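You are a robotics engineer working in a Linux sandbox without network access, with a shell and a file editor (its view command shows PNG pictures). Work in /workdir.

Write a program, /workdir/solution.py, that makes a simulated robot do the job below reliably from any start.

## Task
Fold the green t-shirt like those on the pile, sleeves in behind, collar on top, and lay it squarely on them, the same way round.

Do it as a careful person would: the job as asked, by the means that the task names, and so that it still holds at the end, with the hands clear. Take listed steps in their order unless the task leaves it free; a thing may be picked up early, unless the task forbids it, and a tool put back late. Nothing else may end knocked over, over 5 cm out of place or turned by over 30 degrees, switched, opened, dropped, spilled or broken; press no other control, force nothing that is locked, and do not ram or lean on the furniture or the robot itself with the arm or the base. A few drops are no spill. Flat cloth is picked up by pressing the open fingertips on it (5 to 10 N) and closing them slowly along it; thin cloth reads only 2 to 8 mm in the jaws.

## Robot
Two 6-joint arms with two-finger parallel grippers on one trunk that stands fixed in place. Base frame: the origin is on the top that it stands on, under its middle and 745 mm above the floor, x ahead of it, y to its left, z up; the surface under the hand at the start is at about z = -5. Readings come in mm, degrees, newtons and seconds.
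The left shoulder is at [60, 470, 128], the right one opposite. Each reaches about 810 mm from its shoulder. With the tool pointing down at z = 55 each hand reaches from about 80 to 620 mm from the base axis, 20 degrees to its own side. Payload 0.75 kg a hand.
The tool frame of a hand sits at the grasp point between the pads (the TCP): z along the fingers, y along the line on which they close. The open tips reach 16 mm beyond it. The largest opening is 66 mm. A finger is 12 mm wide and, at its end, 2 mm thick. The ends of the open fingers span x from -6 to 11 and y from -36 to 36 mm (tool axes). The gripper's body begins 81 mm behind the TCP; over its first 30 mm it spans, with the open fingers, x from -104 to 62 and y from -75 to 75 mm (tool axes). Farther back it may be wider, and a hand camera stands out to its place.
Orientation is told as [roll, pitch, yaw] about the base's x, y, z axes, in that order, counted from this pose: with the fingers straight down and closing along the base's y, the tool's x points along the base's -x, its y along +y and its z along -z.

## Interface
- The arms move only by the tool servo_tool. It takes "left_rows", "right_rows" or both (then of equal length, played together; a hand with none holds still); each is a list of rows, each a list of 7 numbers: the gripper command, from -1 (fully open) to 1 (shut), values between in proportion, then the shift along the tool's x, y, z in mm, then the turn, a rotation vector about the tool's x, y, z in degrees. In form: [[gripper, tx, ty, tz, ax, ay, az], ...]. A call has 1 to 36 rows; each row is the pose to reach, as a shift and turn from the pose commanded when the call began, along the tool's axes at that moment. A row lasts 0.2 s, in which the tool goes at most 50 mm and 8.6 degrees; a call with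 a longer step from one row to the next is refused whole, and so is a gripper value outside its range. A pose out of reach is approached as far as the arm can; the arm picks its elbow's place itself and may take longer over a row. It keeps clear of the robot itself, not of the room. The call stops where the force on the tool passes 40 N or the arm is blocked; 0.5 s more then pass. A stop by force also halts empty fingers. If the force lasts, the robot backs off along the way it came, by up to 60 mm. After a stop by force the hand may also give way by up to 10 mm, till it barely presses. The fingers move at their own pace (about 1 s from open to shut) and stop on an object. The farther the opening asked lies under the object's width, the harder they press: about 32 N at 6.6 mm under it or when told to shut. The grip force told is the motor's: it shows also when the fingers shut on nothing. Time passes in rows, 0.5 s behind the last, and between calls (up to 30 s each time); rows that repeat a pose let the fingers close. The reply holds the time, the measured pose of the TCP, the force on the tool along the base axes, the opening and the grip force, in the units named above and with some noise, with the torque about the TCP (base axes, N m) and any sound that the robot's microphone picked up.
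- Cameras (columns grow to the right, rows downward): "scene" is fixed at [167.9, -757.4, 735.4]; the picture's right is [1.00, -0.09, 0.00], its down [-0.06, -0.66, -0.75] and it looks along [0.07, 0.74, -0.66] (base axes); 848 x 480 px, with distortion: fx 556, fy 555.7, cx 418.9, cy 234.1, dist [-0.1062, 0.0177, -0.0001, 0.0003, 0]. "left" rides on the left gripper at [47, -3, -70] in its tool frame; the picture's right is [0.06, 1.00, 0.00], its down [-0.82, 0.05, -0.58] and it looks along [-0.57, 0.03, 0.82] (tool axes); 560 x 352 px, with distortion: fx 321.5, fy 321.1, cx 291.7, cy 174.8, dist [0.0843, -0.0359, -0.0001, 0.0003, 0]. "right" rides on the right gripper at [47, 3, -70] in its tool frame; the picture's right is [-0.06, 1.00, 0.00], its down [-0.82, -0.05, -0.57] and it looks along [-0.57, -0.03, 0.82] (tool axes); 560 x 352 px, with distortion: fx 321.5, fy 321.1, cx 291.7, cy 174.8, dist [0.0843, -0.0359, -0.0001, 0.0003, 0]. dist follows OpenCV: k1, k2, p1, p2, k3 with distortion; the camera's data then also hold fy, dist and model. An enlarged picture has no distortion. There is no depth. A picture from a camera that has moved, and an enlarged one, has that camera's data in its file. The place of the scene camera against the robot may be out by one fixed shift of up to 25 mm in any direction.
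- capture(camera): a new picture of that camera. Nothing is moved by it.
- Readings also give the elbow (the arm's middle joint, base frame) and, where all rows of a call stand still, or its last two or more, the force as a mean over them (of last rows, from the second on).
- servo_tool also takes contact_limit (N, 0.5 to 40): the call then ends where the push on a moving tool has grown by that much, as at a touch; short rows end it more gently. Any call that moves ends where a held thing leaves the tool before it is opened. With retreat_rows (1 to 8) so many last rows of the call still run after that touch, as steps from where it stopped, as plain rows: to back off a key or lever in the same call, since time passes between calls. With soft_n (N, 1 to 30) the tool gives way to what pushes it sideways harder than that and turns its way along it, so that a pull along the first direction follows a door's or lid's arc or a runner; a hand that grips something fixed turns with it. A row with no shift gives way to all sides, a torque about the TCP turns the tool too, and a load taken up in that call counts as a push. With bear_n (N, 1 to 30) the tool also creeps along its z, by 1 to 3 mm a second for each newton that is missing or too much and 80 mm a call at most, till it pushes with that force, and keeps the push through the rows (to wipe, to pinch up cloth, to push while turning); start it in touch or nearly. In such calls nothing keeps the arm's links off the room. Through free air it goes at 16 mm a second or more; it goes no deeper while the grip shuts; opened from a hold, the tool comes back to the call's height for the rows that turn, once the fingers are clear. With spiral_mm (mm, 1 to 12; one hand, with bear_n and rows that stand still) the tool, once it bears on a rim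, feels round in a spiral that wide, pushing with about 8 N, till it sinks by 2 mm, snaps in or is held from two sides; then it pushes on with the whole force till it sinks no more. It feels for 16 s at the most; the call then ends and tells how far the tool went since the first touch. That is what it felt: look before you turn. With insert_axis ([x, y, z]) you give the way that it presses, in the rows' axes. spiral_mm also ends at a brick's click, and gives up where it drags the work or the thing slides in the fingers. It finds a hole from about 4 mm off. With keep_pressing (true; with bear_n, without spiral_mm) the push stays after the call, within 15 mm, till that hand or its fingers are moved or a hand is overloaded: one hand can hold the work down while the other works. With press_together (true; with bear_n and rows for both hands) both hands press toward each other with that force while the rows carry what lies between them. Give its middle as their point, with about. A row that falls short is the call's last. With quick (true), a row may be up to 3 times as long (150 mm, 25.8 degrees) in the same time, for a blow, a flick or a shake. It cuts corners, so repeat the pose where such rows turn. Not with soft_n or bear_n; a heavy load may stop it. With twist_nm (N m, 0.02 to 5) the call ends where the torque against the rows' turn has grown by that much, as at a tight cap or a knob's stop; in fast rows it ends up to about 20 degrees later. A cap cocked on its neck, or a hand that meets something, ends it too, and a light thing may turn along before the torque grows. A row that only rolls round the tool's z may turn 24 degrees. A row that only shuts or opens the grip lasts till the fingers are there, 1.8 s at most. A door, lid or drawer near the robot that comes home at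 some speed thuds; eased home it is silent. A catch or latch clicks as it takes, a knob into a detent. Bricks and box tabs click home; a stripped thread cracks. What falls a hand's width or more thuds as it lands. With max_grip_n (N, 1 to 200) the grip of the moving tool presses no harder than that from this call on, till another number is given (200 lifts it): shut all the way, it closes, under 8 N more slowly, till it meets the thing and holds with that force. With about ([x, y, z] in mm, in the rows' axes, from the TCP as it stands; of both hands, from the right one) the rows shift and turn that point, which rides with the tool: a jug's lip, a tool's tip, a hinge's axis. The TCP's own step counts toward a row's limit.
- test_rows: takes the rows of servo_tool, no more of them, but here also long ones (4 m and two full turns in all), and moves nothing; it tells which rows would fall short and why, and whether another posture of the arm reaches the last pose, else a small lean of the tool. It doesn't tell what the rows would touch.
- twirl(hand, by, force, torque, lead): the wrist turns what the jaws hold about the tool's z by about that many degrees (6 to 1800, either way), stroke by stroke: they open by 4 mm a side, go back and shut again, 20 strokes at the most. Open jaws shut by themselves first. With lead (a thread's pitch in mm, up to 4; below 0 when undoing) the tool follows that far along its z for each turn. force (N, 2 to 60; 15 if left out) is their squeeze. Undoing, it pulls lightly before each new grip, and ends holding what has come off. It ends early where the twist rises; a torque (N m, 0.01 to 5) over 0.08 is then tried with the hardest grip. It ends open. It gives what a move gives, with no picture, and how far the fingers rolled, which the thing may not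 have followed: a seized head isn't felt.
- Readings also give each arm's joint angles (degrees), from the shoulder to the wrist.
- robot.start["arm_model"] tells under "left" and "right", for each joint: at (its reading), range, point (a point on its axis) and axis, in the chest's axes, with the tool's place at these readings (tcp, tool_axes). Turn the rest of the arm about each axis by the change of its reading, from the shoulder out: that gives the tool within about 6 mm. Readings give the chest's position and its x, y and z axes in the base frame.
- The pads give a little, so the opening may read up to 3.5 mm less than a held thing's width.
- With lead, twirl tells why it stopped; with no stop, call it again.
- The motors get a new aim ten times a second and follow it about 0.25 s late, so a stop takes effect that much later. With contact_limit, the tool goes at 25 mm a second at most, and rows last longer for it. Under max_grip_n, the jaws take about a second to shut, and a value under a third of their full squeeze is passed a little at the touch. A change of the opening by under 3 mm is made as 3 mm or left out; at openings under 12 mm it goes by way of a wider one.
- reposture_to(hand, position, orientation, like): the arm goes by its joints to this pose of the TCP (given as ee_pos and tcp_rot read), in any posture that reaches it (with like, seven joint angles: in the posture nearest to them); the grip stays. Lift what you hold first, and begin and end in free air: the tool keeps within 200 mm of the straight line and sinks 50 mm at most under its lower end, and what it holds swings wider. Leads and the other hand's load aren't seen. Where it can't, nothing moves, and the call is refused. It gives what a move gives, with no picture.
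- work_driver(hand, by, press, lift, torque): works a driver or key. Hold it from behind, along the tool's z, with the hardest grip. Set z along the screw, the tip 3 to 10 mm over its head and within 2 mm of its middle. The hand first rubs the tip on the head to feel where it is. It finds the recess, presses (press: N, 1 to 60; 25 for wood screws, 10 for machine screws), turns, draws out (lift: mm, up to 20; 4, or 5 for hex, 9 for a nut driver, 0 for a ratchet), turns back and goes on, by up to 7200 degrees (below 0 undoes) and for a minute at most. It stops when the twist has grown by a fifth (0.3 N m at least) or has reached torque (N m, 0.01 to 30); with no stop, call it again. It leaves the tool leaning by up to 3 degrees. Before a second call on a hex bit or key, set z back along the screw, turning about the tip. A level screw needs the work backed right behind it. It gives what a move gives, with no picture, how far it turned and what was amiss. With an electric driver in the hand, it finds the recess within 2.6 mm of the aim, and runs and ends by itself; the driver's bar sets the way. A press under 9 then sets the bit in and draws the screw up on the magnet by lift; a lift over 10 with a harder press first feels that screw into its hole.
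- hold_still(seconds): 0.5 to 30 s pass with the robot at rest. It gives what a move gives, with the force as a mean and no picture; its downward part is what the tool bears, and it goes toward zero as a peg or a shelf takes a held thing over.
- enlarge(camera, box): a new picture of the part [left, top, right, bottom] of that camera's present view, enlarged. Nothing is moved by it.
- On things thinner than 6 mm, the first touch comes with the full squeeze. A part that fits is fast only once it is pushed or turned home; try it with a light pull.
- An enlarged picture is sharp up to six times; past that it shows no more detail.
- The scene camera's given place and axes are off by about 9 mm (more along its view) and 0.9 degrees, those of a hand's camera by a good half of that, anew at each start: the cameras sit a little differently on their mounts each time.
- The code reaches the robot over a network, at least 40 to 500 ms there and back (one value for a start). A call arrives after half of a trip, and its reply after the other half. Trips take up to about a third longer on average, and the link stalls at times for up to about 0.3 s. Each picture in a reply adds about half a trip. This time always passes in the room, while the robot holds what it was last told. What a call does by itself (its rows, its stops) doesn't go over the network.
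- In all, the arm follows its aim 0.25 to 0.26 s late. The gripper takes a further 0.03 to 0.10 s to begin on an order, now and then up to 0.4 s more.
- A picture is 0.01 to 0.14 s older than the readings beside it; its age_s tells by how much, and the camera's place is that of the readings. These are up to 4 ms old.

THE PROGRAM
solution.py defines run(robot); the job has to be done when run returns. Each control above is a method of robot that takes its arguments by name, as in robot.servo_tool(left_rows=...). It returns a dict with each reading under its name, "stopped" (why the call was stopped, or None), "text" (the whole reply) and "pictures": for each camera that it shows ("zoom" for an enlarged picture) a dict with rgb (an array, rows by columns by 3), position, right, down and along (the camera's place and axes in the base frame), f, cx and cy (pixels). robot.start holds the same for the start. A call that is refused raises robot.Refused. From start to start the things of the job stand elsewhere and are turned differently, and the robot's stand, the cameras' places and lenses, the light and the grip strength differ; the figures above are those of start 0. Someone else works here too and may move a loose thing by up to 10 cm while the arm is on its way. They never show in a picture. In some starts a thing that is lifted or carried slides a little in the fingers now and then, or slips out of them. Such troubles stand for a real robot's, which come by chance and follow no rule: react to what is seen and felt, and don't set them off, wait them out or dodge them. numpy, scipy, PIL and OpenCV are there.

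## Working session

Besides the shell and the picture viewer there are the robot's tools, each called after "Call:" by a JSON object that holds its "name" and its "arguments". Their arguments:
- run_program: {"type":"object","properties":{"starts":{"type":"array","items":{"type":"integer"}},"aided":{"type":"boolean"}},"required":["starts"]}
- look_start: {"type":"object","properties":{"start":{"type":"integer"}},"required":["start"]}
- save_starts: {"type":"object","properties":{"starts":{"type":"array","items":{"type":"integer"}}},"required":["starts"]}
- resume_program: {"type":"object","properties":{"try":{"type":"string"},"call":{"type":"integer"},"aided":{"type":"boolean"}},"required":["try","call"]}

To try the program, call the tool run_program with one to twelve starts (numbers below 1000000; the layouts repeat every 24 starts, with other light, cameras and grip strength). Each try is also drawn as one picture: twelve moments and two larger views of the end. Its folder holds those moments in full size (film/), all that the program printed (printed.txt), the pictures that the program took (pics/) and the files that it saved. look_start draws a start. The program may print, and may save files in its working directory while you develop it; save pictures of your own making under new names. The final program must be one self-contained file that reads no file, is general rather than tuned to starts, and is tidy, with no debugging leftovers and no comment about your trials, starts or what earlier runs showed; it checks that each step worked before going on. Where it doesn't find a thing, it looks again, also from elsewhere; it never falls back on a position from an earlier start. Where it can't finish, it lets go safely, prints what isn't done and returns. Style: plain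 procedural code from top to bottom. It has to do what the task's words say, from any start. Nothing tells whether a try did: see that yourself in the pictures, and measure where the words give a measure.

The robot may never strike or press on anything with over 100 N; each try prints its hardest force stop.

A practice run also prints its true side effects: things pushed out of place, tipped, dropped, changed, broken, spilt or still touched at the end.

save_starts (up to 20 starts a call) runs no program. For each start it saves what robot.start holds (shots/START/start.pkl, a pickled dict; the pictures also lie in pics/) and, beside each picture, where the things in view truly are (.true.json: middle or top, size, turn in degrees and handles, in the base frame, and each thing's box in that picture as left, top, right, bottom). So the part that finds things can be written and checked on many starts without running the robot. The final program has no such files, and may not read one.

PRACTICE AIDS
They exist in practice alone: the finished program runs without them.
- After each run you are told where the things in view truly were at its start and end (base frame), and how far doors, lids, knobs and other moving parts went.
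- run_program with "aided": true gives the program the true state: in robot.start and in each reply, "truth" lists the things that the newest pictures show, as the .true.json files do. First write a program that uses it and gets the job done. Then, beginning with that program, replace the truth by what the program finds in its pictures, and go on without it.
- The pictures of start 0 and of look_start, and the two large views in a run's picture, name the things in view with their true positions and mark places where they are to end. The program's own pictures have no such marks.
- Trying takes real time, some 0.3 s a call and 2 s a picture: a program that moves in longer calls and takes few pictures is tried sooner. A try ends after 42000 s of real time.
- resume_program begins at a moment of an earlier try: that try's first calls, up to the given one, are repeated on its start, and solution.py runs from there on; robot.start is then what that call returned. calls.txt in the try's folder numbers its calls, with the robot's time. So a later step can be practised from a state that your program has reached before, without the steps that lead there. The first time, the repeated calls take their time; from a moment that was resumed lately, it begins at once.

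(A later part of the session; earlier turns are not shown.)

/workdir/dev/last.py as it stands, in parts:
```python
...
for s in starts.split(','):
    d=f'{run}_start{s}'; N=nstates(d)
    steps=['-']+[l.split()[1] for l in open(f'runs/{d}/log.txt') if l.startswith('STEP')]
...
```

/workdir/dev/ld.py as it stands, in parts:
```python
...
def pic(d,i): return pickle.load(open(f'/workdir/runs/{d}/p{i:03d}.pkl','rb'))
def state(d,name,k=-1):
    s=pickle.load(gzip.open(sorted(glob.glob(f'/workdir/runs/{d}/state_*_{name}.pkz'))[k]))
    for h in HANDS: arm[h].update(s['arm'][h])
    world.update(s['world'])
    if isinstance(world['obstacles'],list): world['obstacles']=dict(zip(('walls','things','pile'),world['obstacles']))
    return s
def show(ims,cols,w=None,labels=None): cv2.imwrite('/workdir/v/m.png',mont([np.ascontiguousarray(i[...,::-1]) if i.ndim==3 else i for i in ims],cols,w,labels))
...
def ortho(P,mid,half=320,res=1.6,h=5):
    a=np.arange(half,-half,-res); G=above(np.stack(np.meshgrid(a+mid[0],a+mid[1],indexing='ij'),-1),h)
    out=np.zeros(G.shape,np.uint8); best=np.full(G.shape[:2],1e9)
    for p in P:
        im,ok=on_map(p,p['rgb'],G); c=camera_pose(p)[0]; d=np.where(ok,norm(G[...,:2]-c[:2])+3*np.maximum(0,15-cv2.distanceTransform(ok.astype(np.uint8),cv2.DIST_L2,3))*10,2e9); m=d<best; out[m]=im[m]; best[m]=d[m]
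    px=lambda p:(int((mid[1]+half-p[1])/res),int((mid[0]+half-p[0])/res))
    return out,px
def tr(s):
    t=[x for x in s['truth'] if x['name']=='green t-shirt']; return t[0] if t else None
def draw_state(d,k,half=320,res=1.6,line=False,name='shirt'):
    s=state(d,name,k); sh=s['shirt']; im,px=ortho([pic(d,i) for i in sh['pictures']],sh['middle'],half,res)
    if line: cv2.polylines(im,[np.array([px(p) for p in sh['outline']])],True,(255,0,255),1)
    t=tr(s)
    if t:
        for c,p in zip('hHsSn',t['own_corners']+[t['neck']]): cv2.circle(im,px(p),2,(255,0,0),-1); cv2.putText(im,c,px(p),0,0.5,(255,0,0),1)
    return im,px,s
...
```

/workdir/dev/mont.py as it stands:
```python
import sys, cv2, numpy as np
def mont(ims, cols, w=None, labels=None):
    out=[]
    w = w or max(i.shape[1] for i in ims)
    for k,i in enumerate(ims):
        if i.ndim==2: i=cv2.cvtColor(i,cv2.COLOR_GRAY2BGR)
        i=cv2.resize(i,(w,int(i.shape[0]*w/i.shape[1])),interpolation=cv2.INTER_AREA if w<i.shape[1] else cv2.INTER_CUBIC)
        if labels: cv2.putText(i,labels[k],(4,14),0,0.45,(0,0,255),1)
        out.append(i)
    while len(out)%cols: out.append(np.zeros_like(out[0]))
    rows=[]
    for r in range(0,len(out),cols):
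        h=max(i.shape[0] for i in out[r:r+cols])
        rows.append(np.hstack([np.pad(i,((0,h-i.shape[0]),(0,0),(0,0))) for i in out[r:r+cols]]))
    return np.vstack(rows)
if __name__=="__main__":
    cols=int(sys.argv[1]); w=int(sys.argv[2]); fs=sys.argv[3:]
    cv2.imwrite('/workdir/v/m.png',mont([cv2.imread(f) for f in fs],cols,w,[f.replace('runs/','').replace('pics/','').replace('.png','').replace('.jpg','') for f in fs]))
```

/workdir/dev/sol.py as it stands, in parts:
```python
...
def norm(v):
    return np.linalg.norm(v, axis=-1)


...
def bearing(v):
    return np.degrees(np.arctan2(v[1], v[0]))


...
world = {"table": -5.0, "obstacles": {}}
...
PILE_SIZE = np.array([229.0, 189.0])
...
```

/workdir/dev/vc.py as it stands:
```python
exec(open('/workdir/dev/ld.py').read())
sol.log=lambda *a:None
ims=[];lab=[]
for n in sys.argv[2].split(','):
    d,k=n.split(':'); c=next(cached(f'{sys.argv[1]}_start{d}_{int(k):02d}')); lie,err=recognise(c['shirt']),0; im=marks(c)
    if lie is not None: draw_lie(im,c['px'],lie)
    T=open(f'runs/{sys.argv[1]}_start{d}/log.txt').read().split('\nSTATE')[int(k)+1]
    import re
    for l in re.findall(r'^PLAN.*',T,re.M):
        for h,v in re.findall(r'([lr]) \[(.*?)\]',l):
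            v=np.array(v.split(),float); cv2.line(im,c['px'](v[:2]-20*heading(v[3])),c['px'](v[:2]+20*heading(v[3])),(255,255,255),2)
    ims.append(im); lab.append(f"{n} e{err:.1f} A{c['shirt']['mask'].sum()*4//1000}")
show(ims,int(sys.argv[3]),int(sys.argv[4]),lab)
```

View /workdir/v/m.png

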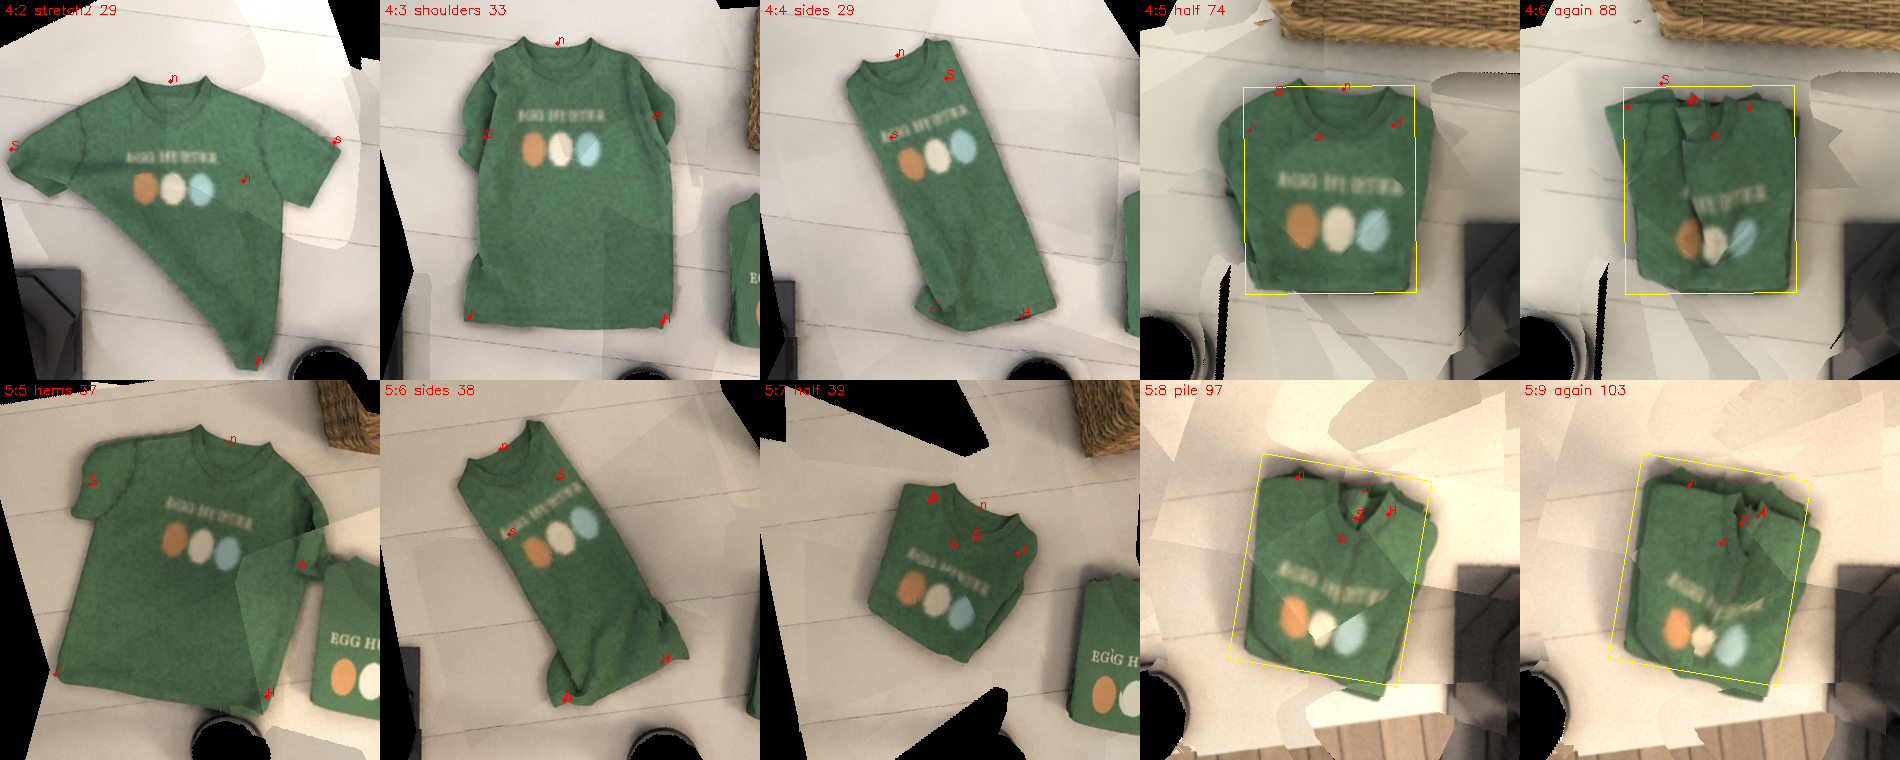

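```bash
cd /workdir; python3 dev/vc.py 017 13:2,13:3,13:5,13:6,16:5,16:6,2:2,2:3,7:6,7:7,9:7,9:8 6 330
```

```text
(no output)
```

View /workdir/v/m.png

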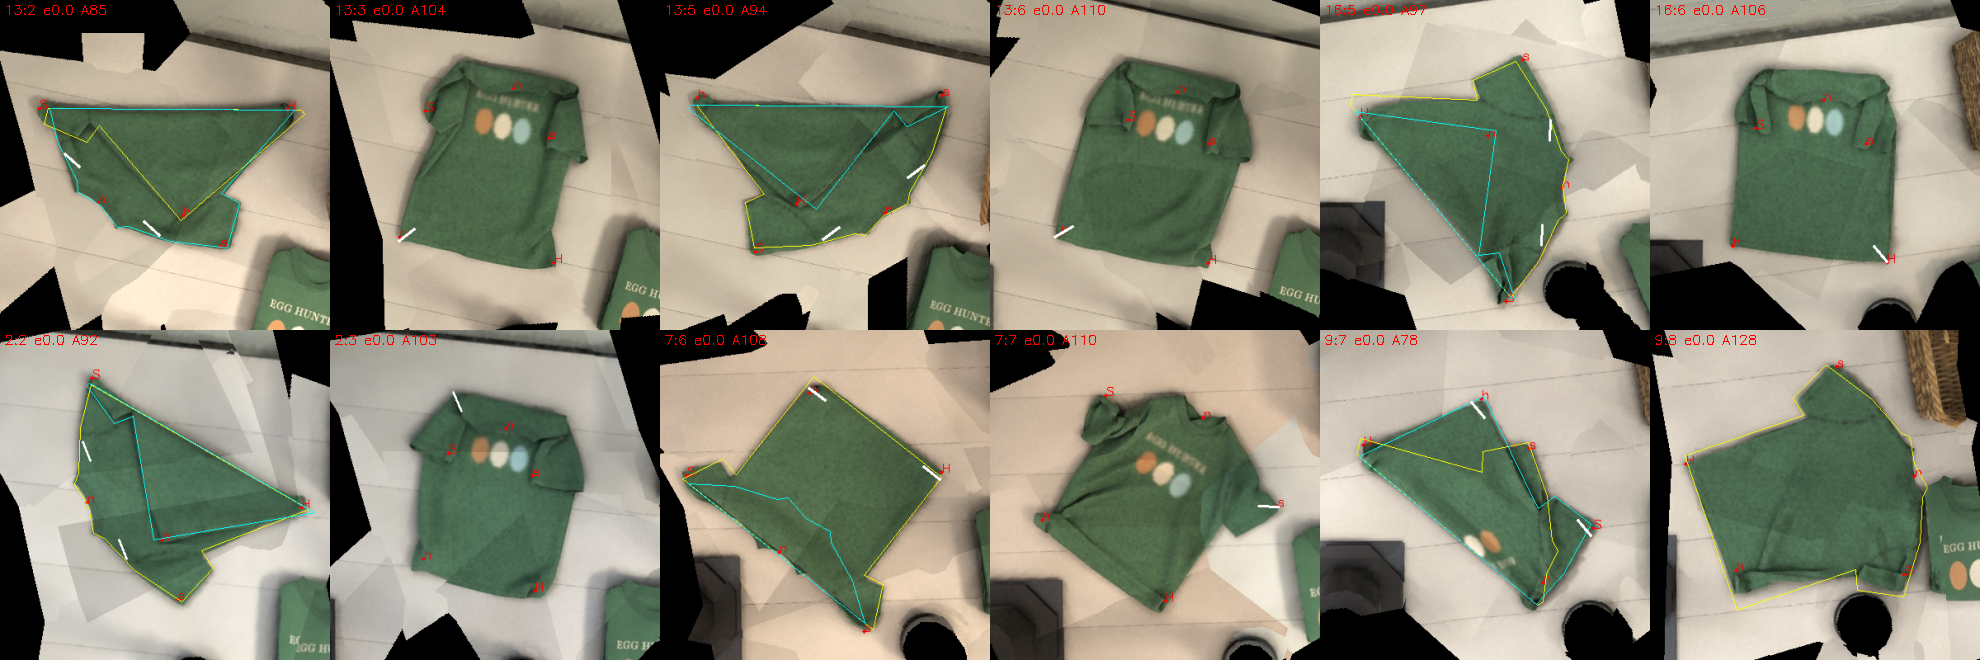

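```bash
cd /workdir; python3 dev/vc.py 017 0:2,0:3,0:4,1:2,1:3,1:4,19:2,19:3,19:4,19:5,2:7,2:8,21:5,21:6,21:7,21:8,2:6,5:4 6 330
```

```text
(no output)
```

View /workdir/v/m.png

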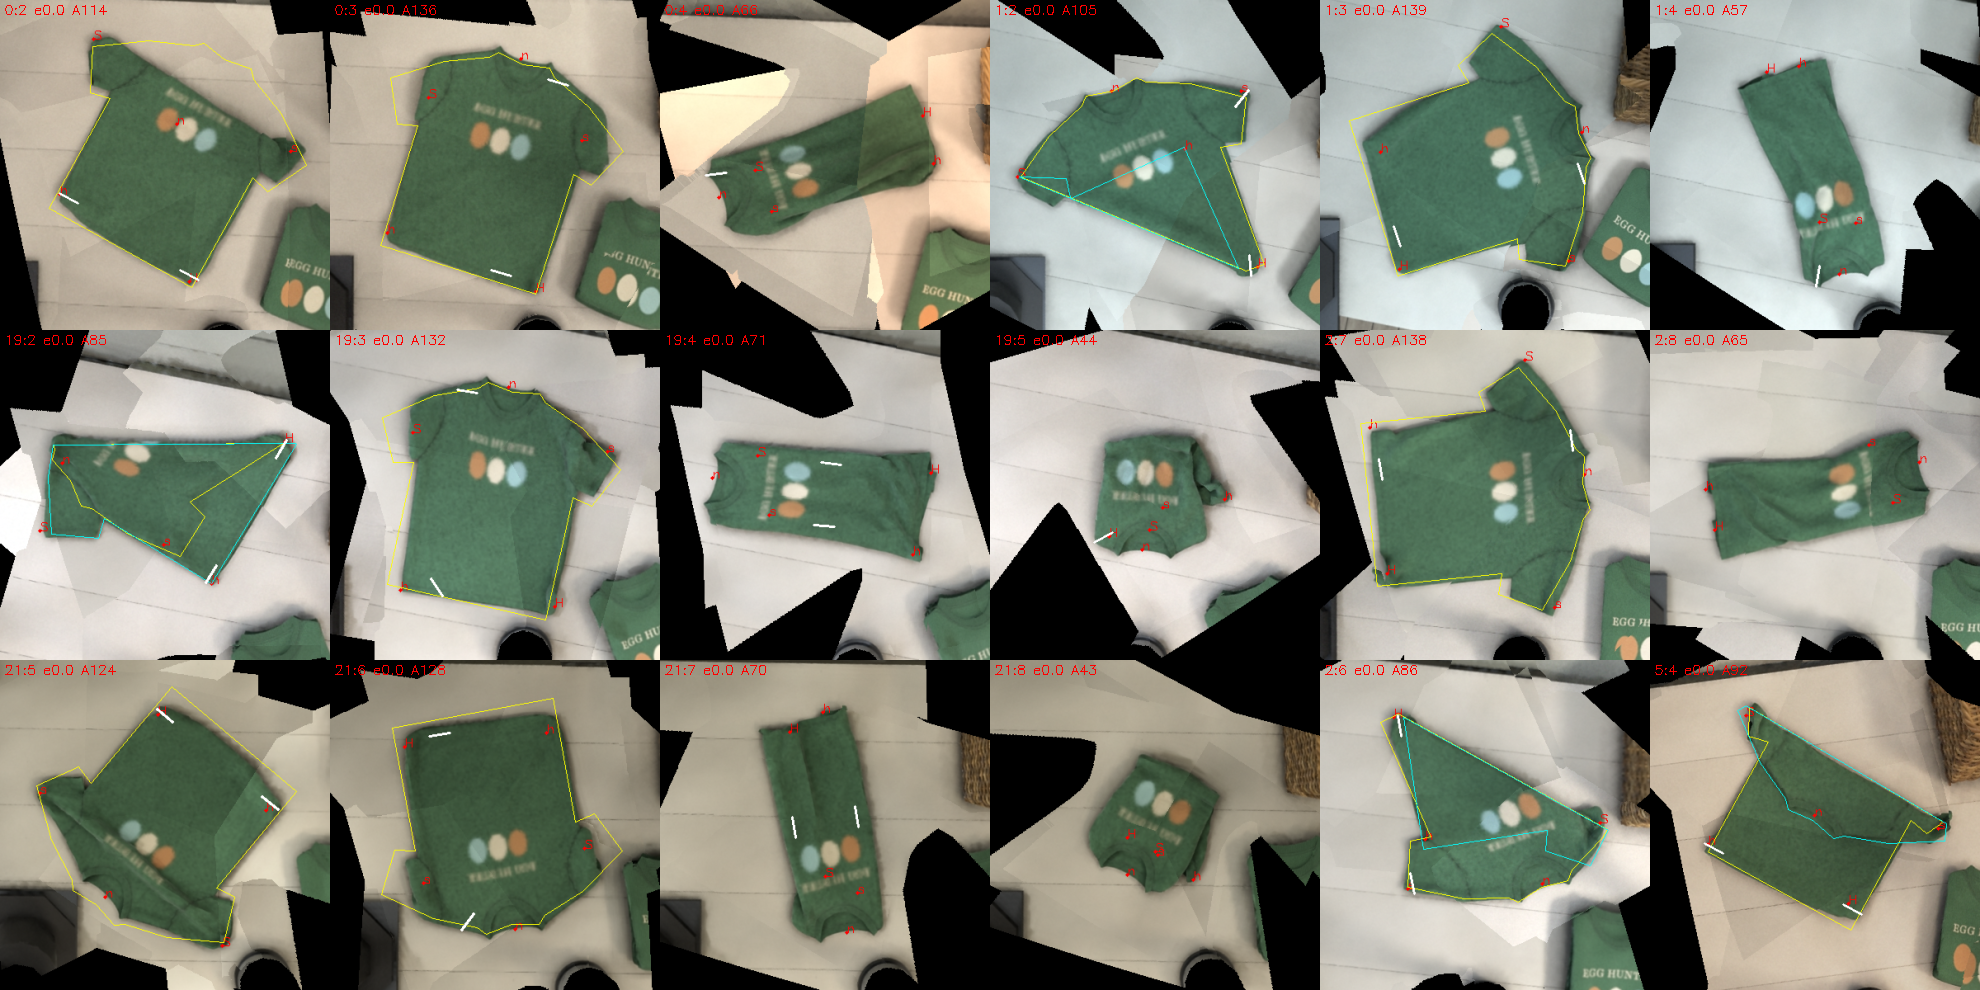

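```bash
cd /workdir && ls shots | tr '\n' ' '; ls shots/0 shots/0/pics; cat dev/t_room.py | head -30; sed -n '/def fold_sides/,/^def /p' dev/src_016/i_fold.py; grep -n "EDGE\|C_\|FAR" dev/e7.py | head
```

```text
0 1 10 11 12 13 14 15 16 17 18 19 2 20 21 22 23 3 4 5 6 7 8 9 shots/0:
pics
start.pkl

shots/0/pics:
000_left.json
000_left.png
000_left.true.json
000_right.json
000_right.png
000_right.true.json
000_scene.json
000_scene.png
000_scene.true.json
exec(open('/workdir/dev/ld.py').read())
sol.log=lambda *a:None
ims=[];lab=[]
for d in sys.argv[1].split(','):
    s=state(d,'*',0); P=[pic(d,i) for i in s['around']] if 'around' in s and d[:3]=='010' else [pic(d,i) for i in range(1,15)]
    if 'eggs' in s: set_pile(s['eggs'])
    map_table(P); im,px=ortho(P,(0,0),720,2.6,0)
    for c in cv2.findContours((world['top']&~pile_cells(0)).astype(np.uint8),cv2.RETR_LIST,cv2.CHAIN_APPROX_SIMPLE)[0]: cv2.polylines(im,[np.array([px(p) for p in c[:,0,::-1]*CELL-EXTENT])],True,(255,0,255),1)
    for h in HANDS: cv2.circle(im,px(SHOULDER[h]),int(700/2.6),(0,200,255),1); cv2.circle(im,px(SHOULDER[h]),int(200/2.6),(0,200,255),1)
    cv2.arrowedLine(im,px(world['pile'][0]),px(placed((100,0),*world['pile'])),(255,255,0),2)
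    ims.append(im); lab.append(d)
show(ims,3,554,lab)
def fold_sides(shirt, lie, down=False, edge=-108):
    """A plan to lift the shirt by the line of one side fold, and to lay it on its other side."""
    way = [(edge + 115, 335), (edge, 232), (edge - 62, 172), ((edge - 62) / 2, 95), (0, 14)]
    shape = np.array([(20, 215), (-175, 215), (-175, -215), (20, -215)])
    if down:  #DBG
        way, shape = trailing(315), np.array([(20, 195), (-240, 195), (-320, -110), (-130, -215), (20, -215)])  #DBG
    plans = []
    for side in (1, -1):
        hem, shoulder = extent(shirt, lie[:2], lie[2], side * SIDE_FOLD)
        grasps = [{"place": placed((x, side * SIDE_FOLD), lie[:2], lie[2]), "line": lie[2] + 90, "slack": 45, "height": 0,
                   "opening": 40} for x in (hem + 15, shoulder - 17)]
        plans.append(hang_by_two(grasps, shoulder - hem - 32, shape, way, [{pile_hand(): np.array([-80, 20])}],
                                 [-side if down else side], 30))
    return max(filter(None, plans), key=lambda plan: plan["score"], default=None)


def onto_pile(grasp, collar, turn_over=False):
```

```bash
cd /workdir && cat dev/t_strip.py; python3 dev/t_strip.py 016 2>&1 | cut -c1-200 | head -30; python3 dev/t_strip.py 017 | cut -c1-200 | head -30; cat > /tmp/p.py <<'EOF'
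import json,glob
for s in range(24):
    T={}
    for f in glob.glob(f'/workdir/shots/{s}/pics/*.true.json'):
        d=json.load(open(f)); d=d if isinstance(d,list) else d.get('things',d)
        for t in d:
            if t['name'] not in T or t['centre'][2]>T[t['name']]['centre'][2]: T[t['name']]=t
    if s==0: print(T['folded green t-shirt'],T['washing basket'])
    print(s,*[(n[:6],[round(x) for x in T[n]['centre'][:2]],round(T[n].get('turn',T[n].get('yaw',T[n].get('turn_deg',0)))+90)) for n in ('folded green t-shirt','washing basket','green t-shirt') if n in T])
EOF
python3 /tmp/p.py
```

```text
exec(open('/workdir/dev/ld.py').read())
import re
for d in sorted(glob.glob(f'runs/{sys.argv[1]}_start*')):
    d=d[5:]; B=open(f'runs/{d}/log.txt').read().split('\nSTATE')
    for k,b in enumerate(B):
        if 'STEP sides0' in b or 'STEP sides ' in b:
            if 'RESULT True' not in b or k>=nstates(d): continue
            v=[np.array(x.split(),float) for x in re.findall(r'\[(.*?)\]',re.search('^PLAN.*',b,re.M).group(0))]; out=d[9:]
            for kk,h,pts in ((k-1,4,v[0::2]),(k,14,v[1::2])):
                s=next(cached(f'{d}_{kk:02d}'))
                if not s['shirt']['eggs']: out+=' no eggs |'; continue
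                o,a=s['shirt']['eggs']; g=seen_from(np.array(pts)[:,:2],o,a); g=g[np.argsort(g[:,0])]; sg=np.sign(g[0,1])
                out+=f' grasp {np.ravel(g*[1,sg]).round()}'
                if kk==k:
                    ex=np.array([np.sort(sg*np.array(extent(s['shirt'],o,a+90,-x))) for x in (-200,-55,30,120)]); out+=f" near {ex[:,1].round()} far {ex[:,0].round()} collar {seen_from(s['shirt']['outline'],o,a)[:,0].max():.0f} lean {[round(norm(p[4:])) for p in pts]}"
            print(re.sub(' +',' ',out).replace('. ',' ').replace('.]',']'))
0 grasp [-247 95 114 112] no eggs |
1 grasp [-250 98 138 79] grasp [-253 79 135 70] near [93 86 82 85] far [-73 -79 -79 -75] collar 171 lean [10, 0]
13 grasp [-250 87 124 87] grasp [-244 83 129 89] near [100 100 104 112] far [-75 -74 -69 -59] collar 165 lean [10, 30]
19 grasp [-247 84 137 76] grasp [-246 107 135 64] near [103 86 82 81] far [-72 -81 -79 -79] collar 167 lean [0, 20]
2 grasp [-247 100 120 88] grasp [-256 76 112 81] near [87 91 95 97] far [-89 -80 -75 -73] collar 165 lean [0, 10]
21 grasp [-249 85 124 100] grasp [-249 89 123 85] near [104 100 97 104] far [-69 -68 -69 -64] collar 170 lean [20, 40]
4 grasp [-261 76 112 96] no eggs |
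5 grasp [-246 91 113 97] no eggs |
0 grasp [-244 82 141 76] grasp [-243 64 139 61] near [78 69 68 73] far [-98 -82 -91 -89] collar 167 lean [10, 30]
1 grasp [-242 83 136 75] no eggs |
19 grasp [-247 63 137 87] grasp [-244 81 137 76] near [88 82 83 88] far [-107 -87 -79 -73] collar 164 lean [30, 0]
2 grasp [-233 67 141 85] grasp [-242 71 128 92] near [79 66 78 99] far [-97 -84 -74 -68] collar 159 lean [0, 10]
4 grasp [-246 61 130 87] grasp [-237 63 135 76] near [98 75 86 98] far [-96 -87 -81 -71] collar 167 lean [30, 0]
5 grasp [-220 80 136 77] grasp [-217 84 136 74] near [135 86 85 90] far [-76 -75 -73 -69] collar 169 lean [20, 0]
{'name': 'folded green t-shirt', 'centre': [165.0, -178.0, 26.0], 'size': [189.0, 229.0, 21.0], 'yaw': -108.0, 'tilt': 0, 'foot_top_z': [15.0, 36.0], 'box': [306, 275, 455, 375]} {'name': 'washing basket', 'centre': [514.0, -386.0, 60.0], 'size': [360.0, 250.0, 130.0], 'yaw': -88.0, 'tilt': 0, 'foot_top_z': [-5.0, 125.0], 'box': [529, 279, 807, 496]}
0 ('folded', [165, -178], -18) ('washin', [514, -386], 2) ('green ', [154, 87], 90)
1 ('folded', [143, -234], -34) ('washin', [450, -338], -7) ('green ', [149, 182], 90)
2 ('folded', [94, -242], -6) ('washin', [459, -429], -2) ('green ', [164, 107], 90)
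3 ('green ', [84, -240], 90)
4 ('folded', [198, -208], 0) ('washin', [474, -320], -3) ('green ', [157, 136], 90)
5 ('folded', [170, -216], -9) ('washin', [583, -278], 12) ('green ', [125, 191], 90)
6 ('washin', [403, -370], -6) ('green ', [81, 222], 90)
7 ('folded', [166, -179], 5) ('washin', [540, -311], 5) ('green ', [142, 130], 90)
8 ('folded', [101, -200], 18) ('washin', [557, -241], 15) ('green ', [125, 142], 90)
9 ('folded', [165, -208], 2) ('washin', [524, -251], 10) ('green ', [99, 229], 90)
10 ('washin', [541, -240], 16) ('green ', [155, 143], 90)
11 ('folded', [135, -205], 6) ('washin', [536, -245], 10) ('green ', [114, 163], 90)
12 ('green ', [68, -156], 90)
13 ('folded', [126, -259], -18) ('washin', [397, -477], -8) ('green ', [173, 47], 90)
14 ('folded', [215, -211], -8) ('washin', [541, -214], 15) ('green ', [111, 173], 90)
15 ('green ', [90, -145], 90)
16 ('washin', [481, -293], 13) ('green ', [49, 179], 90)
17 ('folded', [188, -169], -7) ('washin', [568, -300], 9) ('green ', [101, 172], 90)
18 ('green ', [139, -250], 90)
19 ('folded', [61, -235], 20) ('green ', [126, 107], 90)
20 ('washin', [340, -313], -3) ('green ', [28, 181], 90)
21 ('folded', [166, -163], 7) ('washin', [478, -303], 4) ('green ', [88, 206], 90)
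22 ('folded', [76, -252], -5) ('washin', [504, -450], 0) ('green ', [140, 107], 90)
23 ('washin', [326, -312], -1) ('green ', [-11, 150], 90)
```

```bash
cd /workdir && cat > dev/worlds.py <<'EOF'
exec(open('/workdir/dev/ld.py').read())
def worlds():
    W={}
    for f in sorted(glob.glob('/workdir/runs/*_start*/')):
        d=f.split('/')[-2]
        if glob.glob(f+'state_*.pkz'): W[int(d.split('start')[1].split('_')[0])%24]=d
    return dict(sorted(W.items()))
EOF
cat > /tmp/p.py <<'EOF'
exec(open('/workdir/dev/worlds.py').read())
for k,d in worlds().items():
    s=state(d,'*',0); print(k,d,s['world'].get('pile'),'top' in s['world'])
EOF
python3 /tmp/p.py; ls runs | sed 's/_start/ /' | awk '{a[$1]=a[$1]" "$2} END{for(k in a) print k":"a[k]}' | sort
```

```text
0 017_start0 (array([ 160.5, -179.2]), np.float64(-18.0936250007545)) True
1 017_start1 (array([ 139.7, -232.4]), np.float64(-33.53628436615274)) True
2 017_start2 (array([  87.8, -240.4]), np.float64(-5.048695647374728)) True
3 011_start3 (array([ 44.5, 219.2]), np.float64(203.15772560939183)) True
4 017_start4 (array([ 194.2, -205.9]), np.float64(0.398867728812462)) True
5 017_start5 (array([ 169.6, -216.5]), np.float64(-9.42936149060644)) True
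6 017_start6 (array([  25.2, -194.6]), np.float64(-28.929718526496544)) True
7 017_start7 (array([ 170.1, -178.6]), np.float64(6.798066581315155)) True
9 017_start9 (array([ 163.9, -206.6]), np.float64(2.872387190043085)) True
12 011_start12 (array([-52.7, 212.6]), np.float64(219.86960807076315)) True
13 017_start13 (array([ 120.6, -258.5]), np.float64(-17.825100638906108)) True
15 010_start15 None False
16 017_start16 (array([  37.6, -196.8]), np.float64(21.69399655375868)) True
18 010_start18 None False
19 017_start19 (array([  55.9, -232.9]), np.float64(20.132564944936803)) True
20 009_start20 None False
21 017_start21 (array([ 163.2, -159.8]), np.float64(7.219351241806223)) True
23 013_start23 (array([ -51.7, -233. ]), np.float64(25.218925930499083)) True
002: 1
004: 2
005: 1 14 4 7
006: 0 1 11 14 17 2 21 4 5 7 8 9
007: 23 3
008: 12 15 18 3
009: 12 13 15 16 18 19 20 23 3 5 6 9
010: 0 12 13 15 16 18 19 21 23 3 5 9
011: 0 12 13 16 19 2 21 23 3 4 5 9
012: 0 1 13 16 19 2 21 23 4 5 7 9
013: 0 1 13 16 19 2 21 23 4 5 7 9
014: 2
015: 1
016: 0 1 13 16 19 2 21 4 5 6 7 9
017: 0 1 13 16 19 2 21 4 5 6 7 9
```

```bash
cd /workdir && python3 dev/t_room.py 017_start6,013_start23,010_start3,010_start12,010_start15,010_start18; grep -h "^pile" runs/009_start20/log.txt runs/010_start1[58]/log.txt| cut -c1-200
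```

```text
(no output)
```

View /workdir/v/m.png

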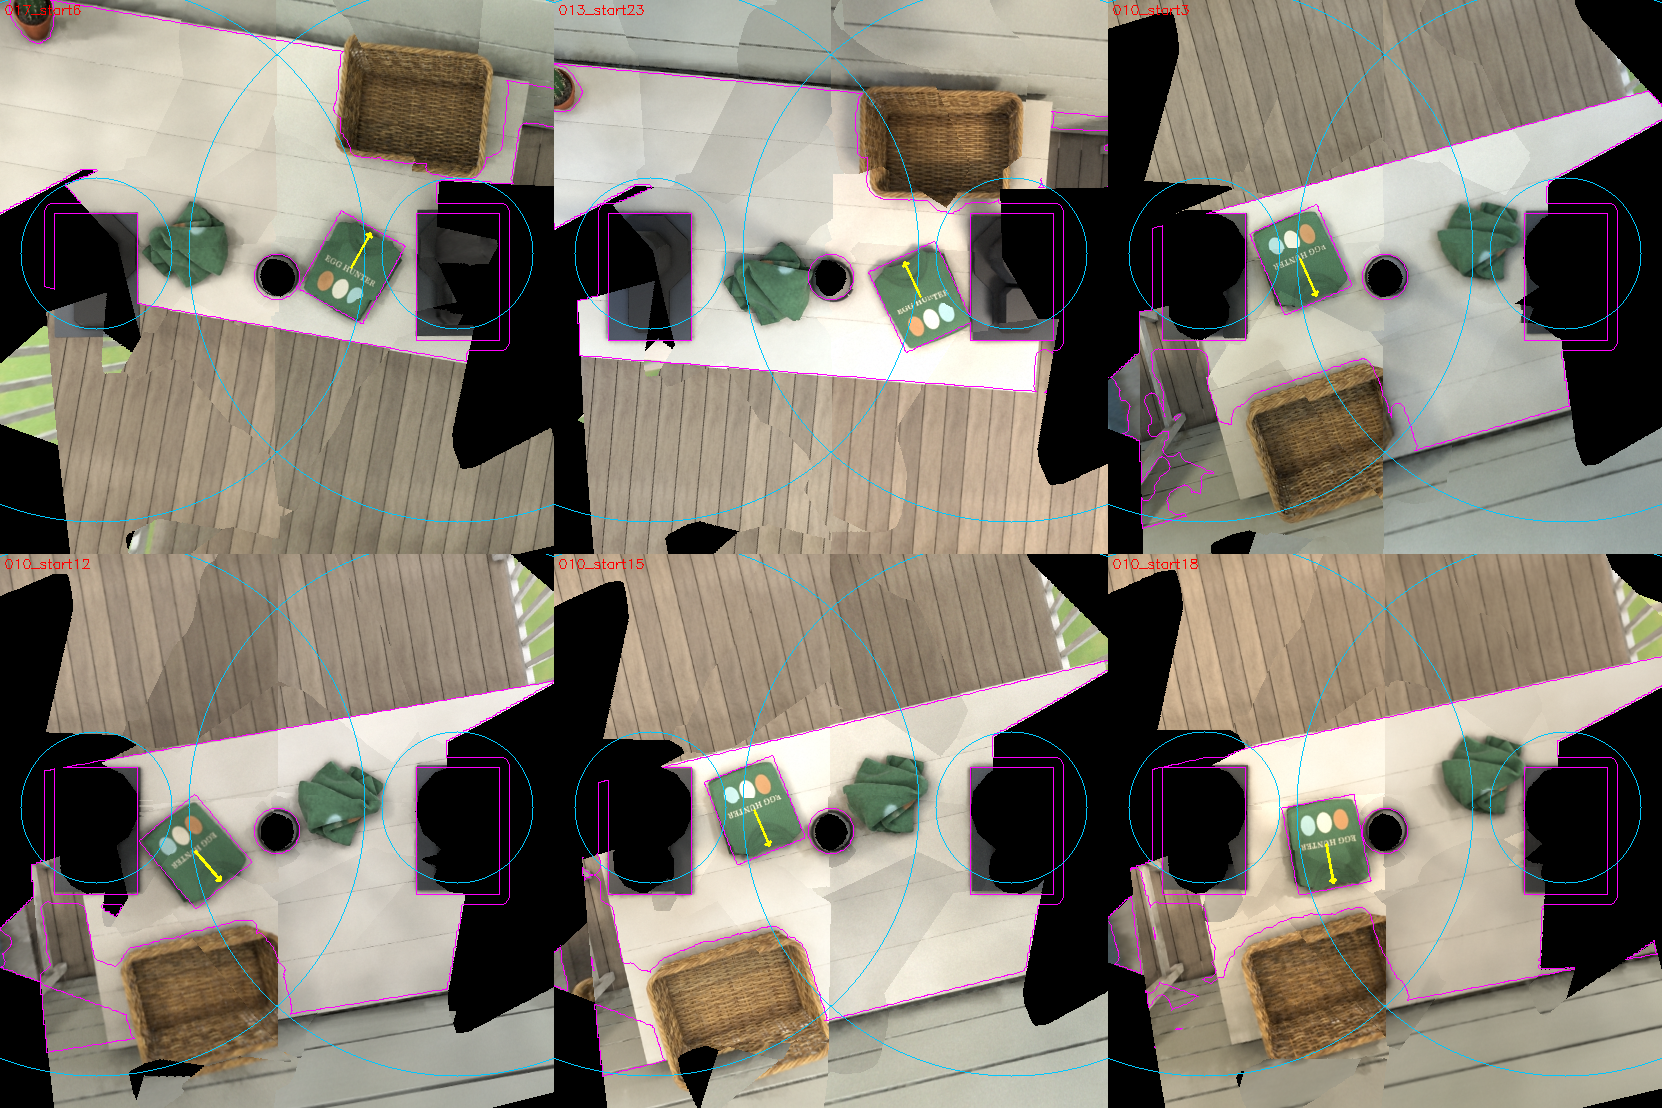

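```bash
cd /workdir && python3 dev/vc.py 017 6:1,6:2,6:3,6:4,6:5,6:6,9:1,9:2,9:3,9:4,16:1,16:2,7:2,7:3,1:5,1:6,7:1,21:2 6 330; grep -B6 "RESULT False" runs/017_start{7,21,19,0}/log.txt | grep -E "pinch|play|>>|RESULT" | cut -c14-170
```

```text
t7/log.txt-  #93 pinch t=185.4 l [ 90.2 227.2   7.6] err [-2.  0.  5.] F [-1.5, 6.3, 21.1] w 39.1 g 0.0 real 24
t7/log.txt-  #94 pinch t=187.3 l [ 90.2 227.2  10.5] err [-0.5 -0.8  2.8] F [0.1, 1.0, 5.6] w 0.0 g 21.2 real 59
t7/log.txt-  #95 play t=189.1 l [ 90.2 227.2  10.5] err [-0.7  0.7  2. ] F [-0.7, 1.8, 6.5] w 65.6 g 0.1 real 56
t7/log.txt-  #96 play t=190.4 l [ 90.2 227.2  80.5] err [-1.1 -0.6 -1.6] F [-0.1, -0.3, -3.4] w 66.0 g 0.0 real 35
t7/log.txt:RESULT False
t21/log.txt-  #88 pinch t=159.7 l [ 58.1 313.5  11.6] err [ 1.3 -0.   3.2] F [-1.3, 1.8, 24.7] w 39.3 g 0.0 real 34
t21/log.txt-  #89 pinch t=161.4 l [ 58.1 313.5  13.5] err [ 3.4 -0.8  1.6] F [3.0, -0.6, 14.0] w 0.0 g 19.0 real 54
t21/log.txt-  #90 play t=163.1 l [ 58.1 313.5  13.5] err [0.3 1.6 1.8] F [-3.2, 1.3, 17.8] w 64.6 g 0.1 real 53
t21/log.txt-  #91 play t=164.2 l [ 46.6 303.8  79.4] err [-0.2  0.8 -3.1] F [0.3, -0.2, -3.1] w 65.7 g 0.1 real 31
t21/log.txt:RESULT False
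t21/log.txt-  #100 pinch t=178.8 l [ 74.9 298.8  12.5] err [ 0.2 -2.1  4.8] F [-3.4, 2.2, 26.9] w 38.6 g 0.0 real 24
t21/log.txt-  #101 pinch t=184.7 l [ 74.9 298.8  15.9] err [-1.8 -1.2  0.8] F [-0.6, -1.1, 5.2] w 0.4 g 0.5 real 192
t21/log.txt-  #102 play t=186.4 l [ 74.9 298.8  15.9] err [-1.3  0.1  0.4] F [-1.4, -1.5, 6.2] w 65.7 g 0.0 real 59
t21/log.txt-  #103 play t=187.5 l [ 61.2 292.8  81.9] err [-0.7 -0.4 -2.1] F [0.8, 0.2, -2.8] w 66.0 g 0.0 real 28
t21/log.txt:RESULT False
t21/log.txt-  #181 play t=378.9 l [477.5 230.   86.4] err [-1.   4.5  2.9] F [0.0, -0.3, -3.1] w 65.9 g 0.1 real 27
t21/log.txt-  #184 play t=383.2 r [106.  136.8  90.2] err [-5.1  3.9  0.5] F [-0.3, 8.4, -2.5] w 65.9 g 0.1 real 6
t21/log.txt:RESULT False
t19/log.txt-  #126 play t=273.7 r [ 90.3 -48.3  91. ] err [-2.2 -1.  -6.5] F [0.9, -1.6, -3.1] w 66.0 g 0.0 real 1
t19/log.txt-  #129 play t=278.3 l [156.  237.1  87.3] err [-4.5  4.7 -2.9] F [-1.0, 0.5, -2.9] w 65.7 g 0.0 real 4
t19/log.txt:RESULT False
t0/log.txt-  #167 pinch t=324.9 l [380.1 287.4  14.5] err [ 0.  -2.3  3.2] F [1.1, -1.7, 9.3] w 3.0 g 5.4 real 188
t0/log.txt-  #168 play t=326.9 l [349.3 266.4 139.2] err [0. 0. 0.] F [1.3, -0.1, 0.5] w 0.0 g 24.7 real 34
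t0/log.txt-   >> ['stopped in row 4 (left hand): the held thing left the tool; the commanded pose is now the measured one']
t0/log.txt-  #169 play t=328.2 l [349.3 266.4 139.2] err [ 2.5 -1.7  2.6] F [0.3, -1.1, -1.9] w 65.9 g 0.1 real 1
t0/log.txt:RESULT False
```

View /workdir/v/m.png

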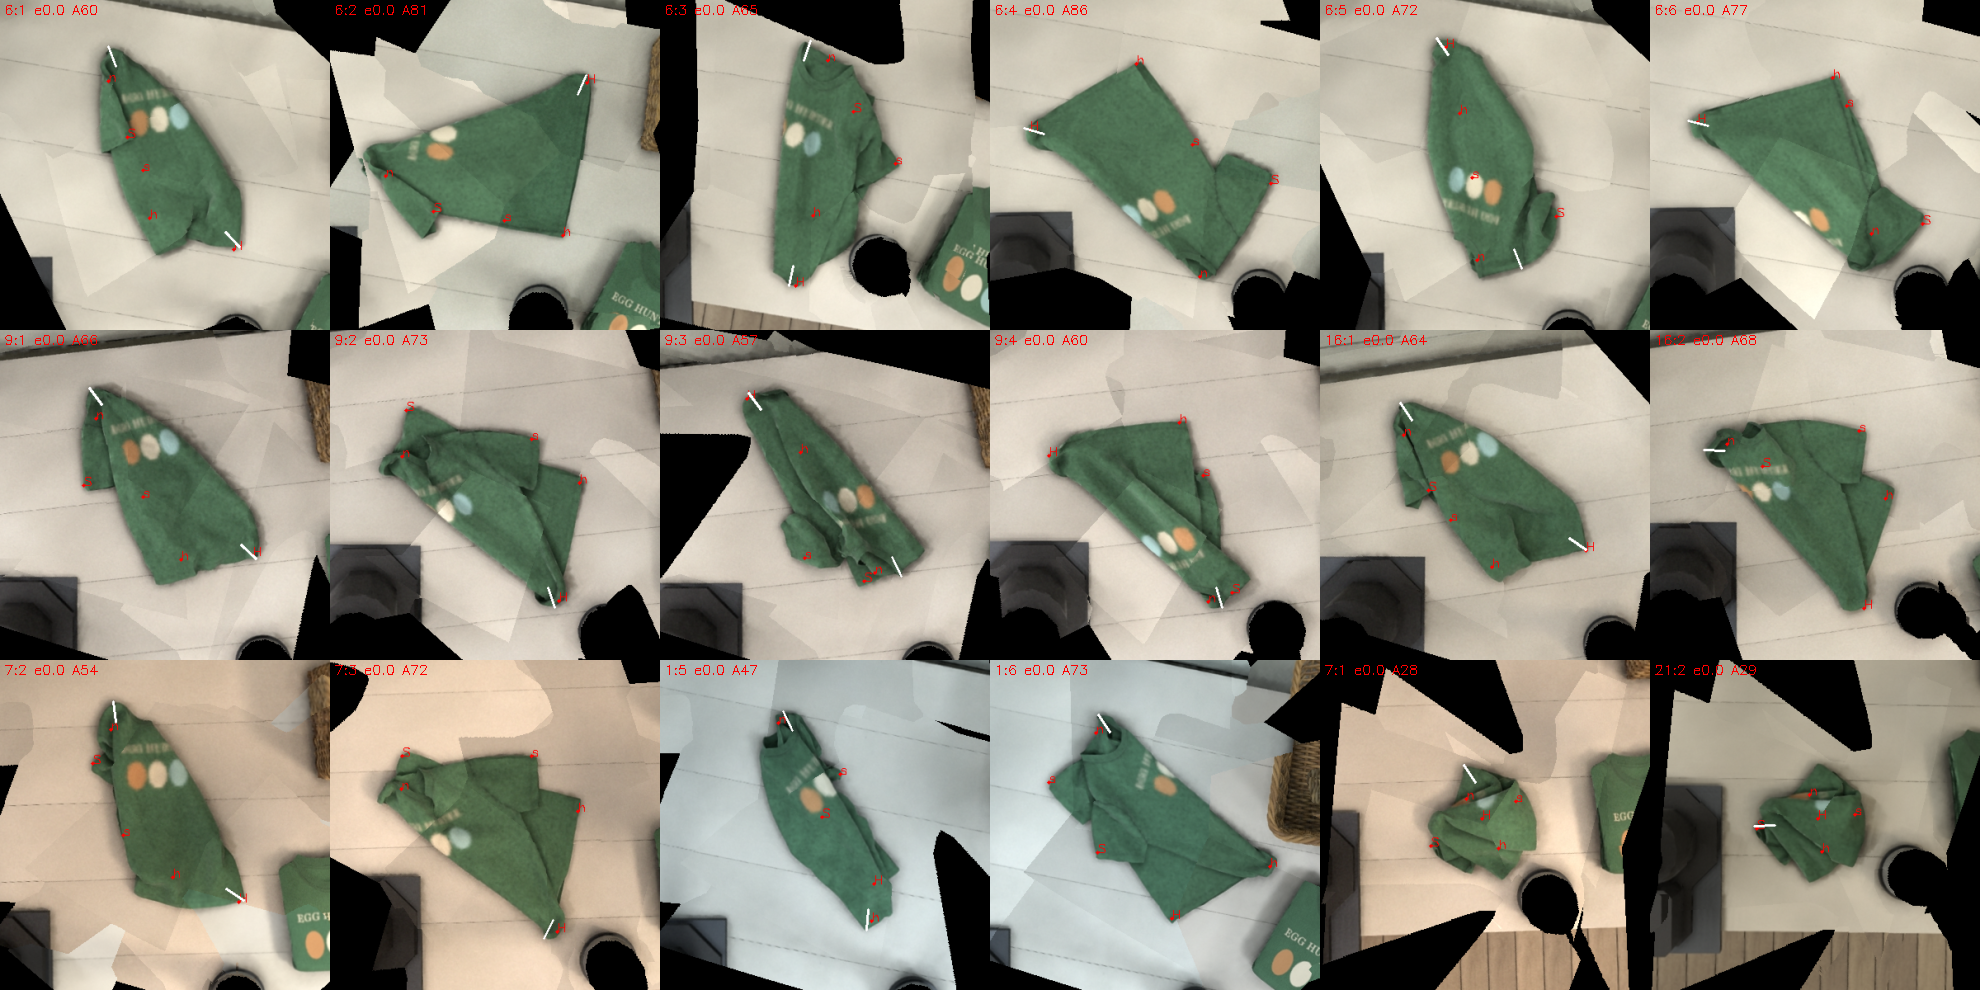

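```bash
cd /workdir && cat > dev/up.py <<'EOF'
# up.py RUN s:k,... cols w half : states turned upright by the print, with a 189x229 box and 50 mm ticks
exec(open('/workdir/dev/ld.py').read())
sol.log=lambda *a:None
run,items,cols,w,half=sys.argv[1:6]; w=int(w); half=int(half); ims=[];lab=[]
for n in items.split(','):
    s,k=n.split(':'); d=f'{run}_start{s}'; st=state(d,'shirt',int(k)); P=[pic(d,i) for i in st['shirt']['pictures']]; t=tr(st) if st['truth'] else None
    onp=norm(st['shirt']['middle']-world['pile'][0])<70; sh=st['shirt']
    o,a=world['pile'] if onp else (sh['middle'],sh['eggs'][1] if sh.get('eggs') else bearing(t['neck'][:2]-sh['middle']) if t else 0)
    res=2*half/w; im,px=ortho(P,o,half*1.5,res,50 if onp else 12); c=im.shape[0]/2
    for ch,p in zip('hHsSn',t['own_corners']+[t['neck']] if t else []): cv2.circle(im,px(p),2,(255,0,0),-1); cv2.putText(im,ch,px(p),0,0.4,(255,0,0),1)
    M=cv2.getRotationMatrix2D((c,c),-float(a),1); M[:,2]+=w/2-c; im=cv2.warpAffine(im,M,(w,w))
    b=(PILE_SIZE[::-1]/2/res).astype(int); cv2.rectangle(im,tuple((w//2-b).tolist()),tuple((w//2+b).tolist()),(255,255,0),1)
    ims.append(im); lab.append(f'{n} {t["top_z"]-world["table"] if t else 0:.0f}')
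show(ims,int(cols),w,lab)
EOF
python3 dev/up.py 017 4:4,5:6,19:4,21:7,4:5,5:7,19:5,21:8 4 460 230; for s in 4 5 19 21 1 2 0; do grep -A4 -E "^STEP (sides|half)" runs/017_start$s/log.txt | grep -E "^(PLAN)" | tr -s ' ' | sed "s/^/$s /"; done
```

```text
4 PLAN r [129.9 189.5 8. 137.5 20.3 22.1] -> [105. 136.3 14. 155. 12.7 27.2] l [505.9 205.8 4.1 92.5 -0. -0. ] -> [455. 263.7 14. 110. 0. 0. ]
4 PLAN r [313.3 71.6 10.9 201.9 -11.2 27.8] -> [ 96.8 -266.5 56. 180.4 -0.2 30. ] l [271.1 176.6 10.4 21.9 11.2 -27.8] -> [ 96. -153.3 56. 0.4 0.2 -30. ]
5 PLAN r [110.5 172.4 8.9 30.1 -10. 17.3] -> [107.3 111.8 14. 75. -19.3 5.2] l [455.1 80.4 6.9 75.1 -0. 0. ] -> [412.7 288.2 14. 120. 0. 0. ]
5 PLAN r [307.9 77.6 12.9 209. -14.5 26.2] -> [171.8 51.2 18. 150. 15. 26. ] l [253.3 176.1 12.7 14. 7.3 -29.1] -> [228.2 148.8 18. -45. -21.2 -21.2]
19 PLAN r [128.3 168.4 5.4 216.1 -17.7 24.2] -> [ 226.9 -107.6 14. 305. -24.6 -17.2] l [508.6 109.2 3.5 81.1 -0. 0. ] -> [293.1 267.6 14. 170. 0. 0. ]
19 PLAN l [399. 48.1 7. 263.7 -9.9 1.1] -> [420. 40.9 18. 360. 0. -10. ] r [277.9 61.4 7.3 263.7 29.8 -3.3] -> [420. -80.9 18. 360. 40. 30. ]
21 PLAN l [495.6 281.4 5.4 278.5 0. 0. ] -> [479.3 231.6 14. 280. 0. 0. ] r [131.4 227. 10.9 503.5 23.8 32.2] -> [120.7 168.4 14. 505. 22.9 32.8]
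21 PLAN l [312.7 181.1 11.5 369.7 5.1 -29.6] -> [411.1 113.8 18. 330. -15. -26. ] r [333.7 58.6 10.2 189.7 -5.1 29.6] -> [348.9 6.2 18. 150. 15. 26. ]
1 PLAN l [133.7 249.7 2.5 18.8 -0. 0. ] -> [455.7 263.9 14. -70. 0. 0. ] r [ 255.3 -108.1 2.4 198.8 0. -0. ] -> [104.3 136.1 14. 110. -3.4 9.4]
2 PLAN l [369.3 272.6 0.2 8.5 -0. 0. ] -> [367.8 262.4 14. 10. 0. 0. ] r [424.5 -97.7 4. 8.5 -0. 0. ] -> [ 432.2 -102.4 14. 10. -7.7 -6.4]
0 PLAN r [134.7 69.4 3.5 73.4 -0. 0. ] -> [525.3 -79.3 14. 200. 9.4 3.4] l [504.2 -40.9 8.2 253.4 28.7 -8.6] -> [394.7 279.3 14. 380. -10.3 28.2]
```

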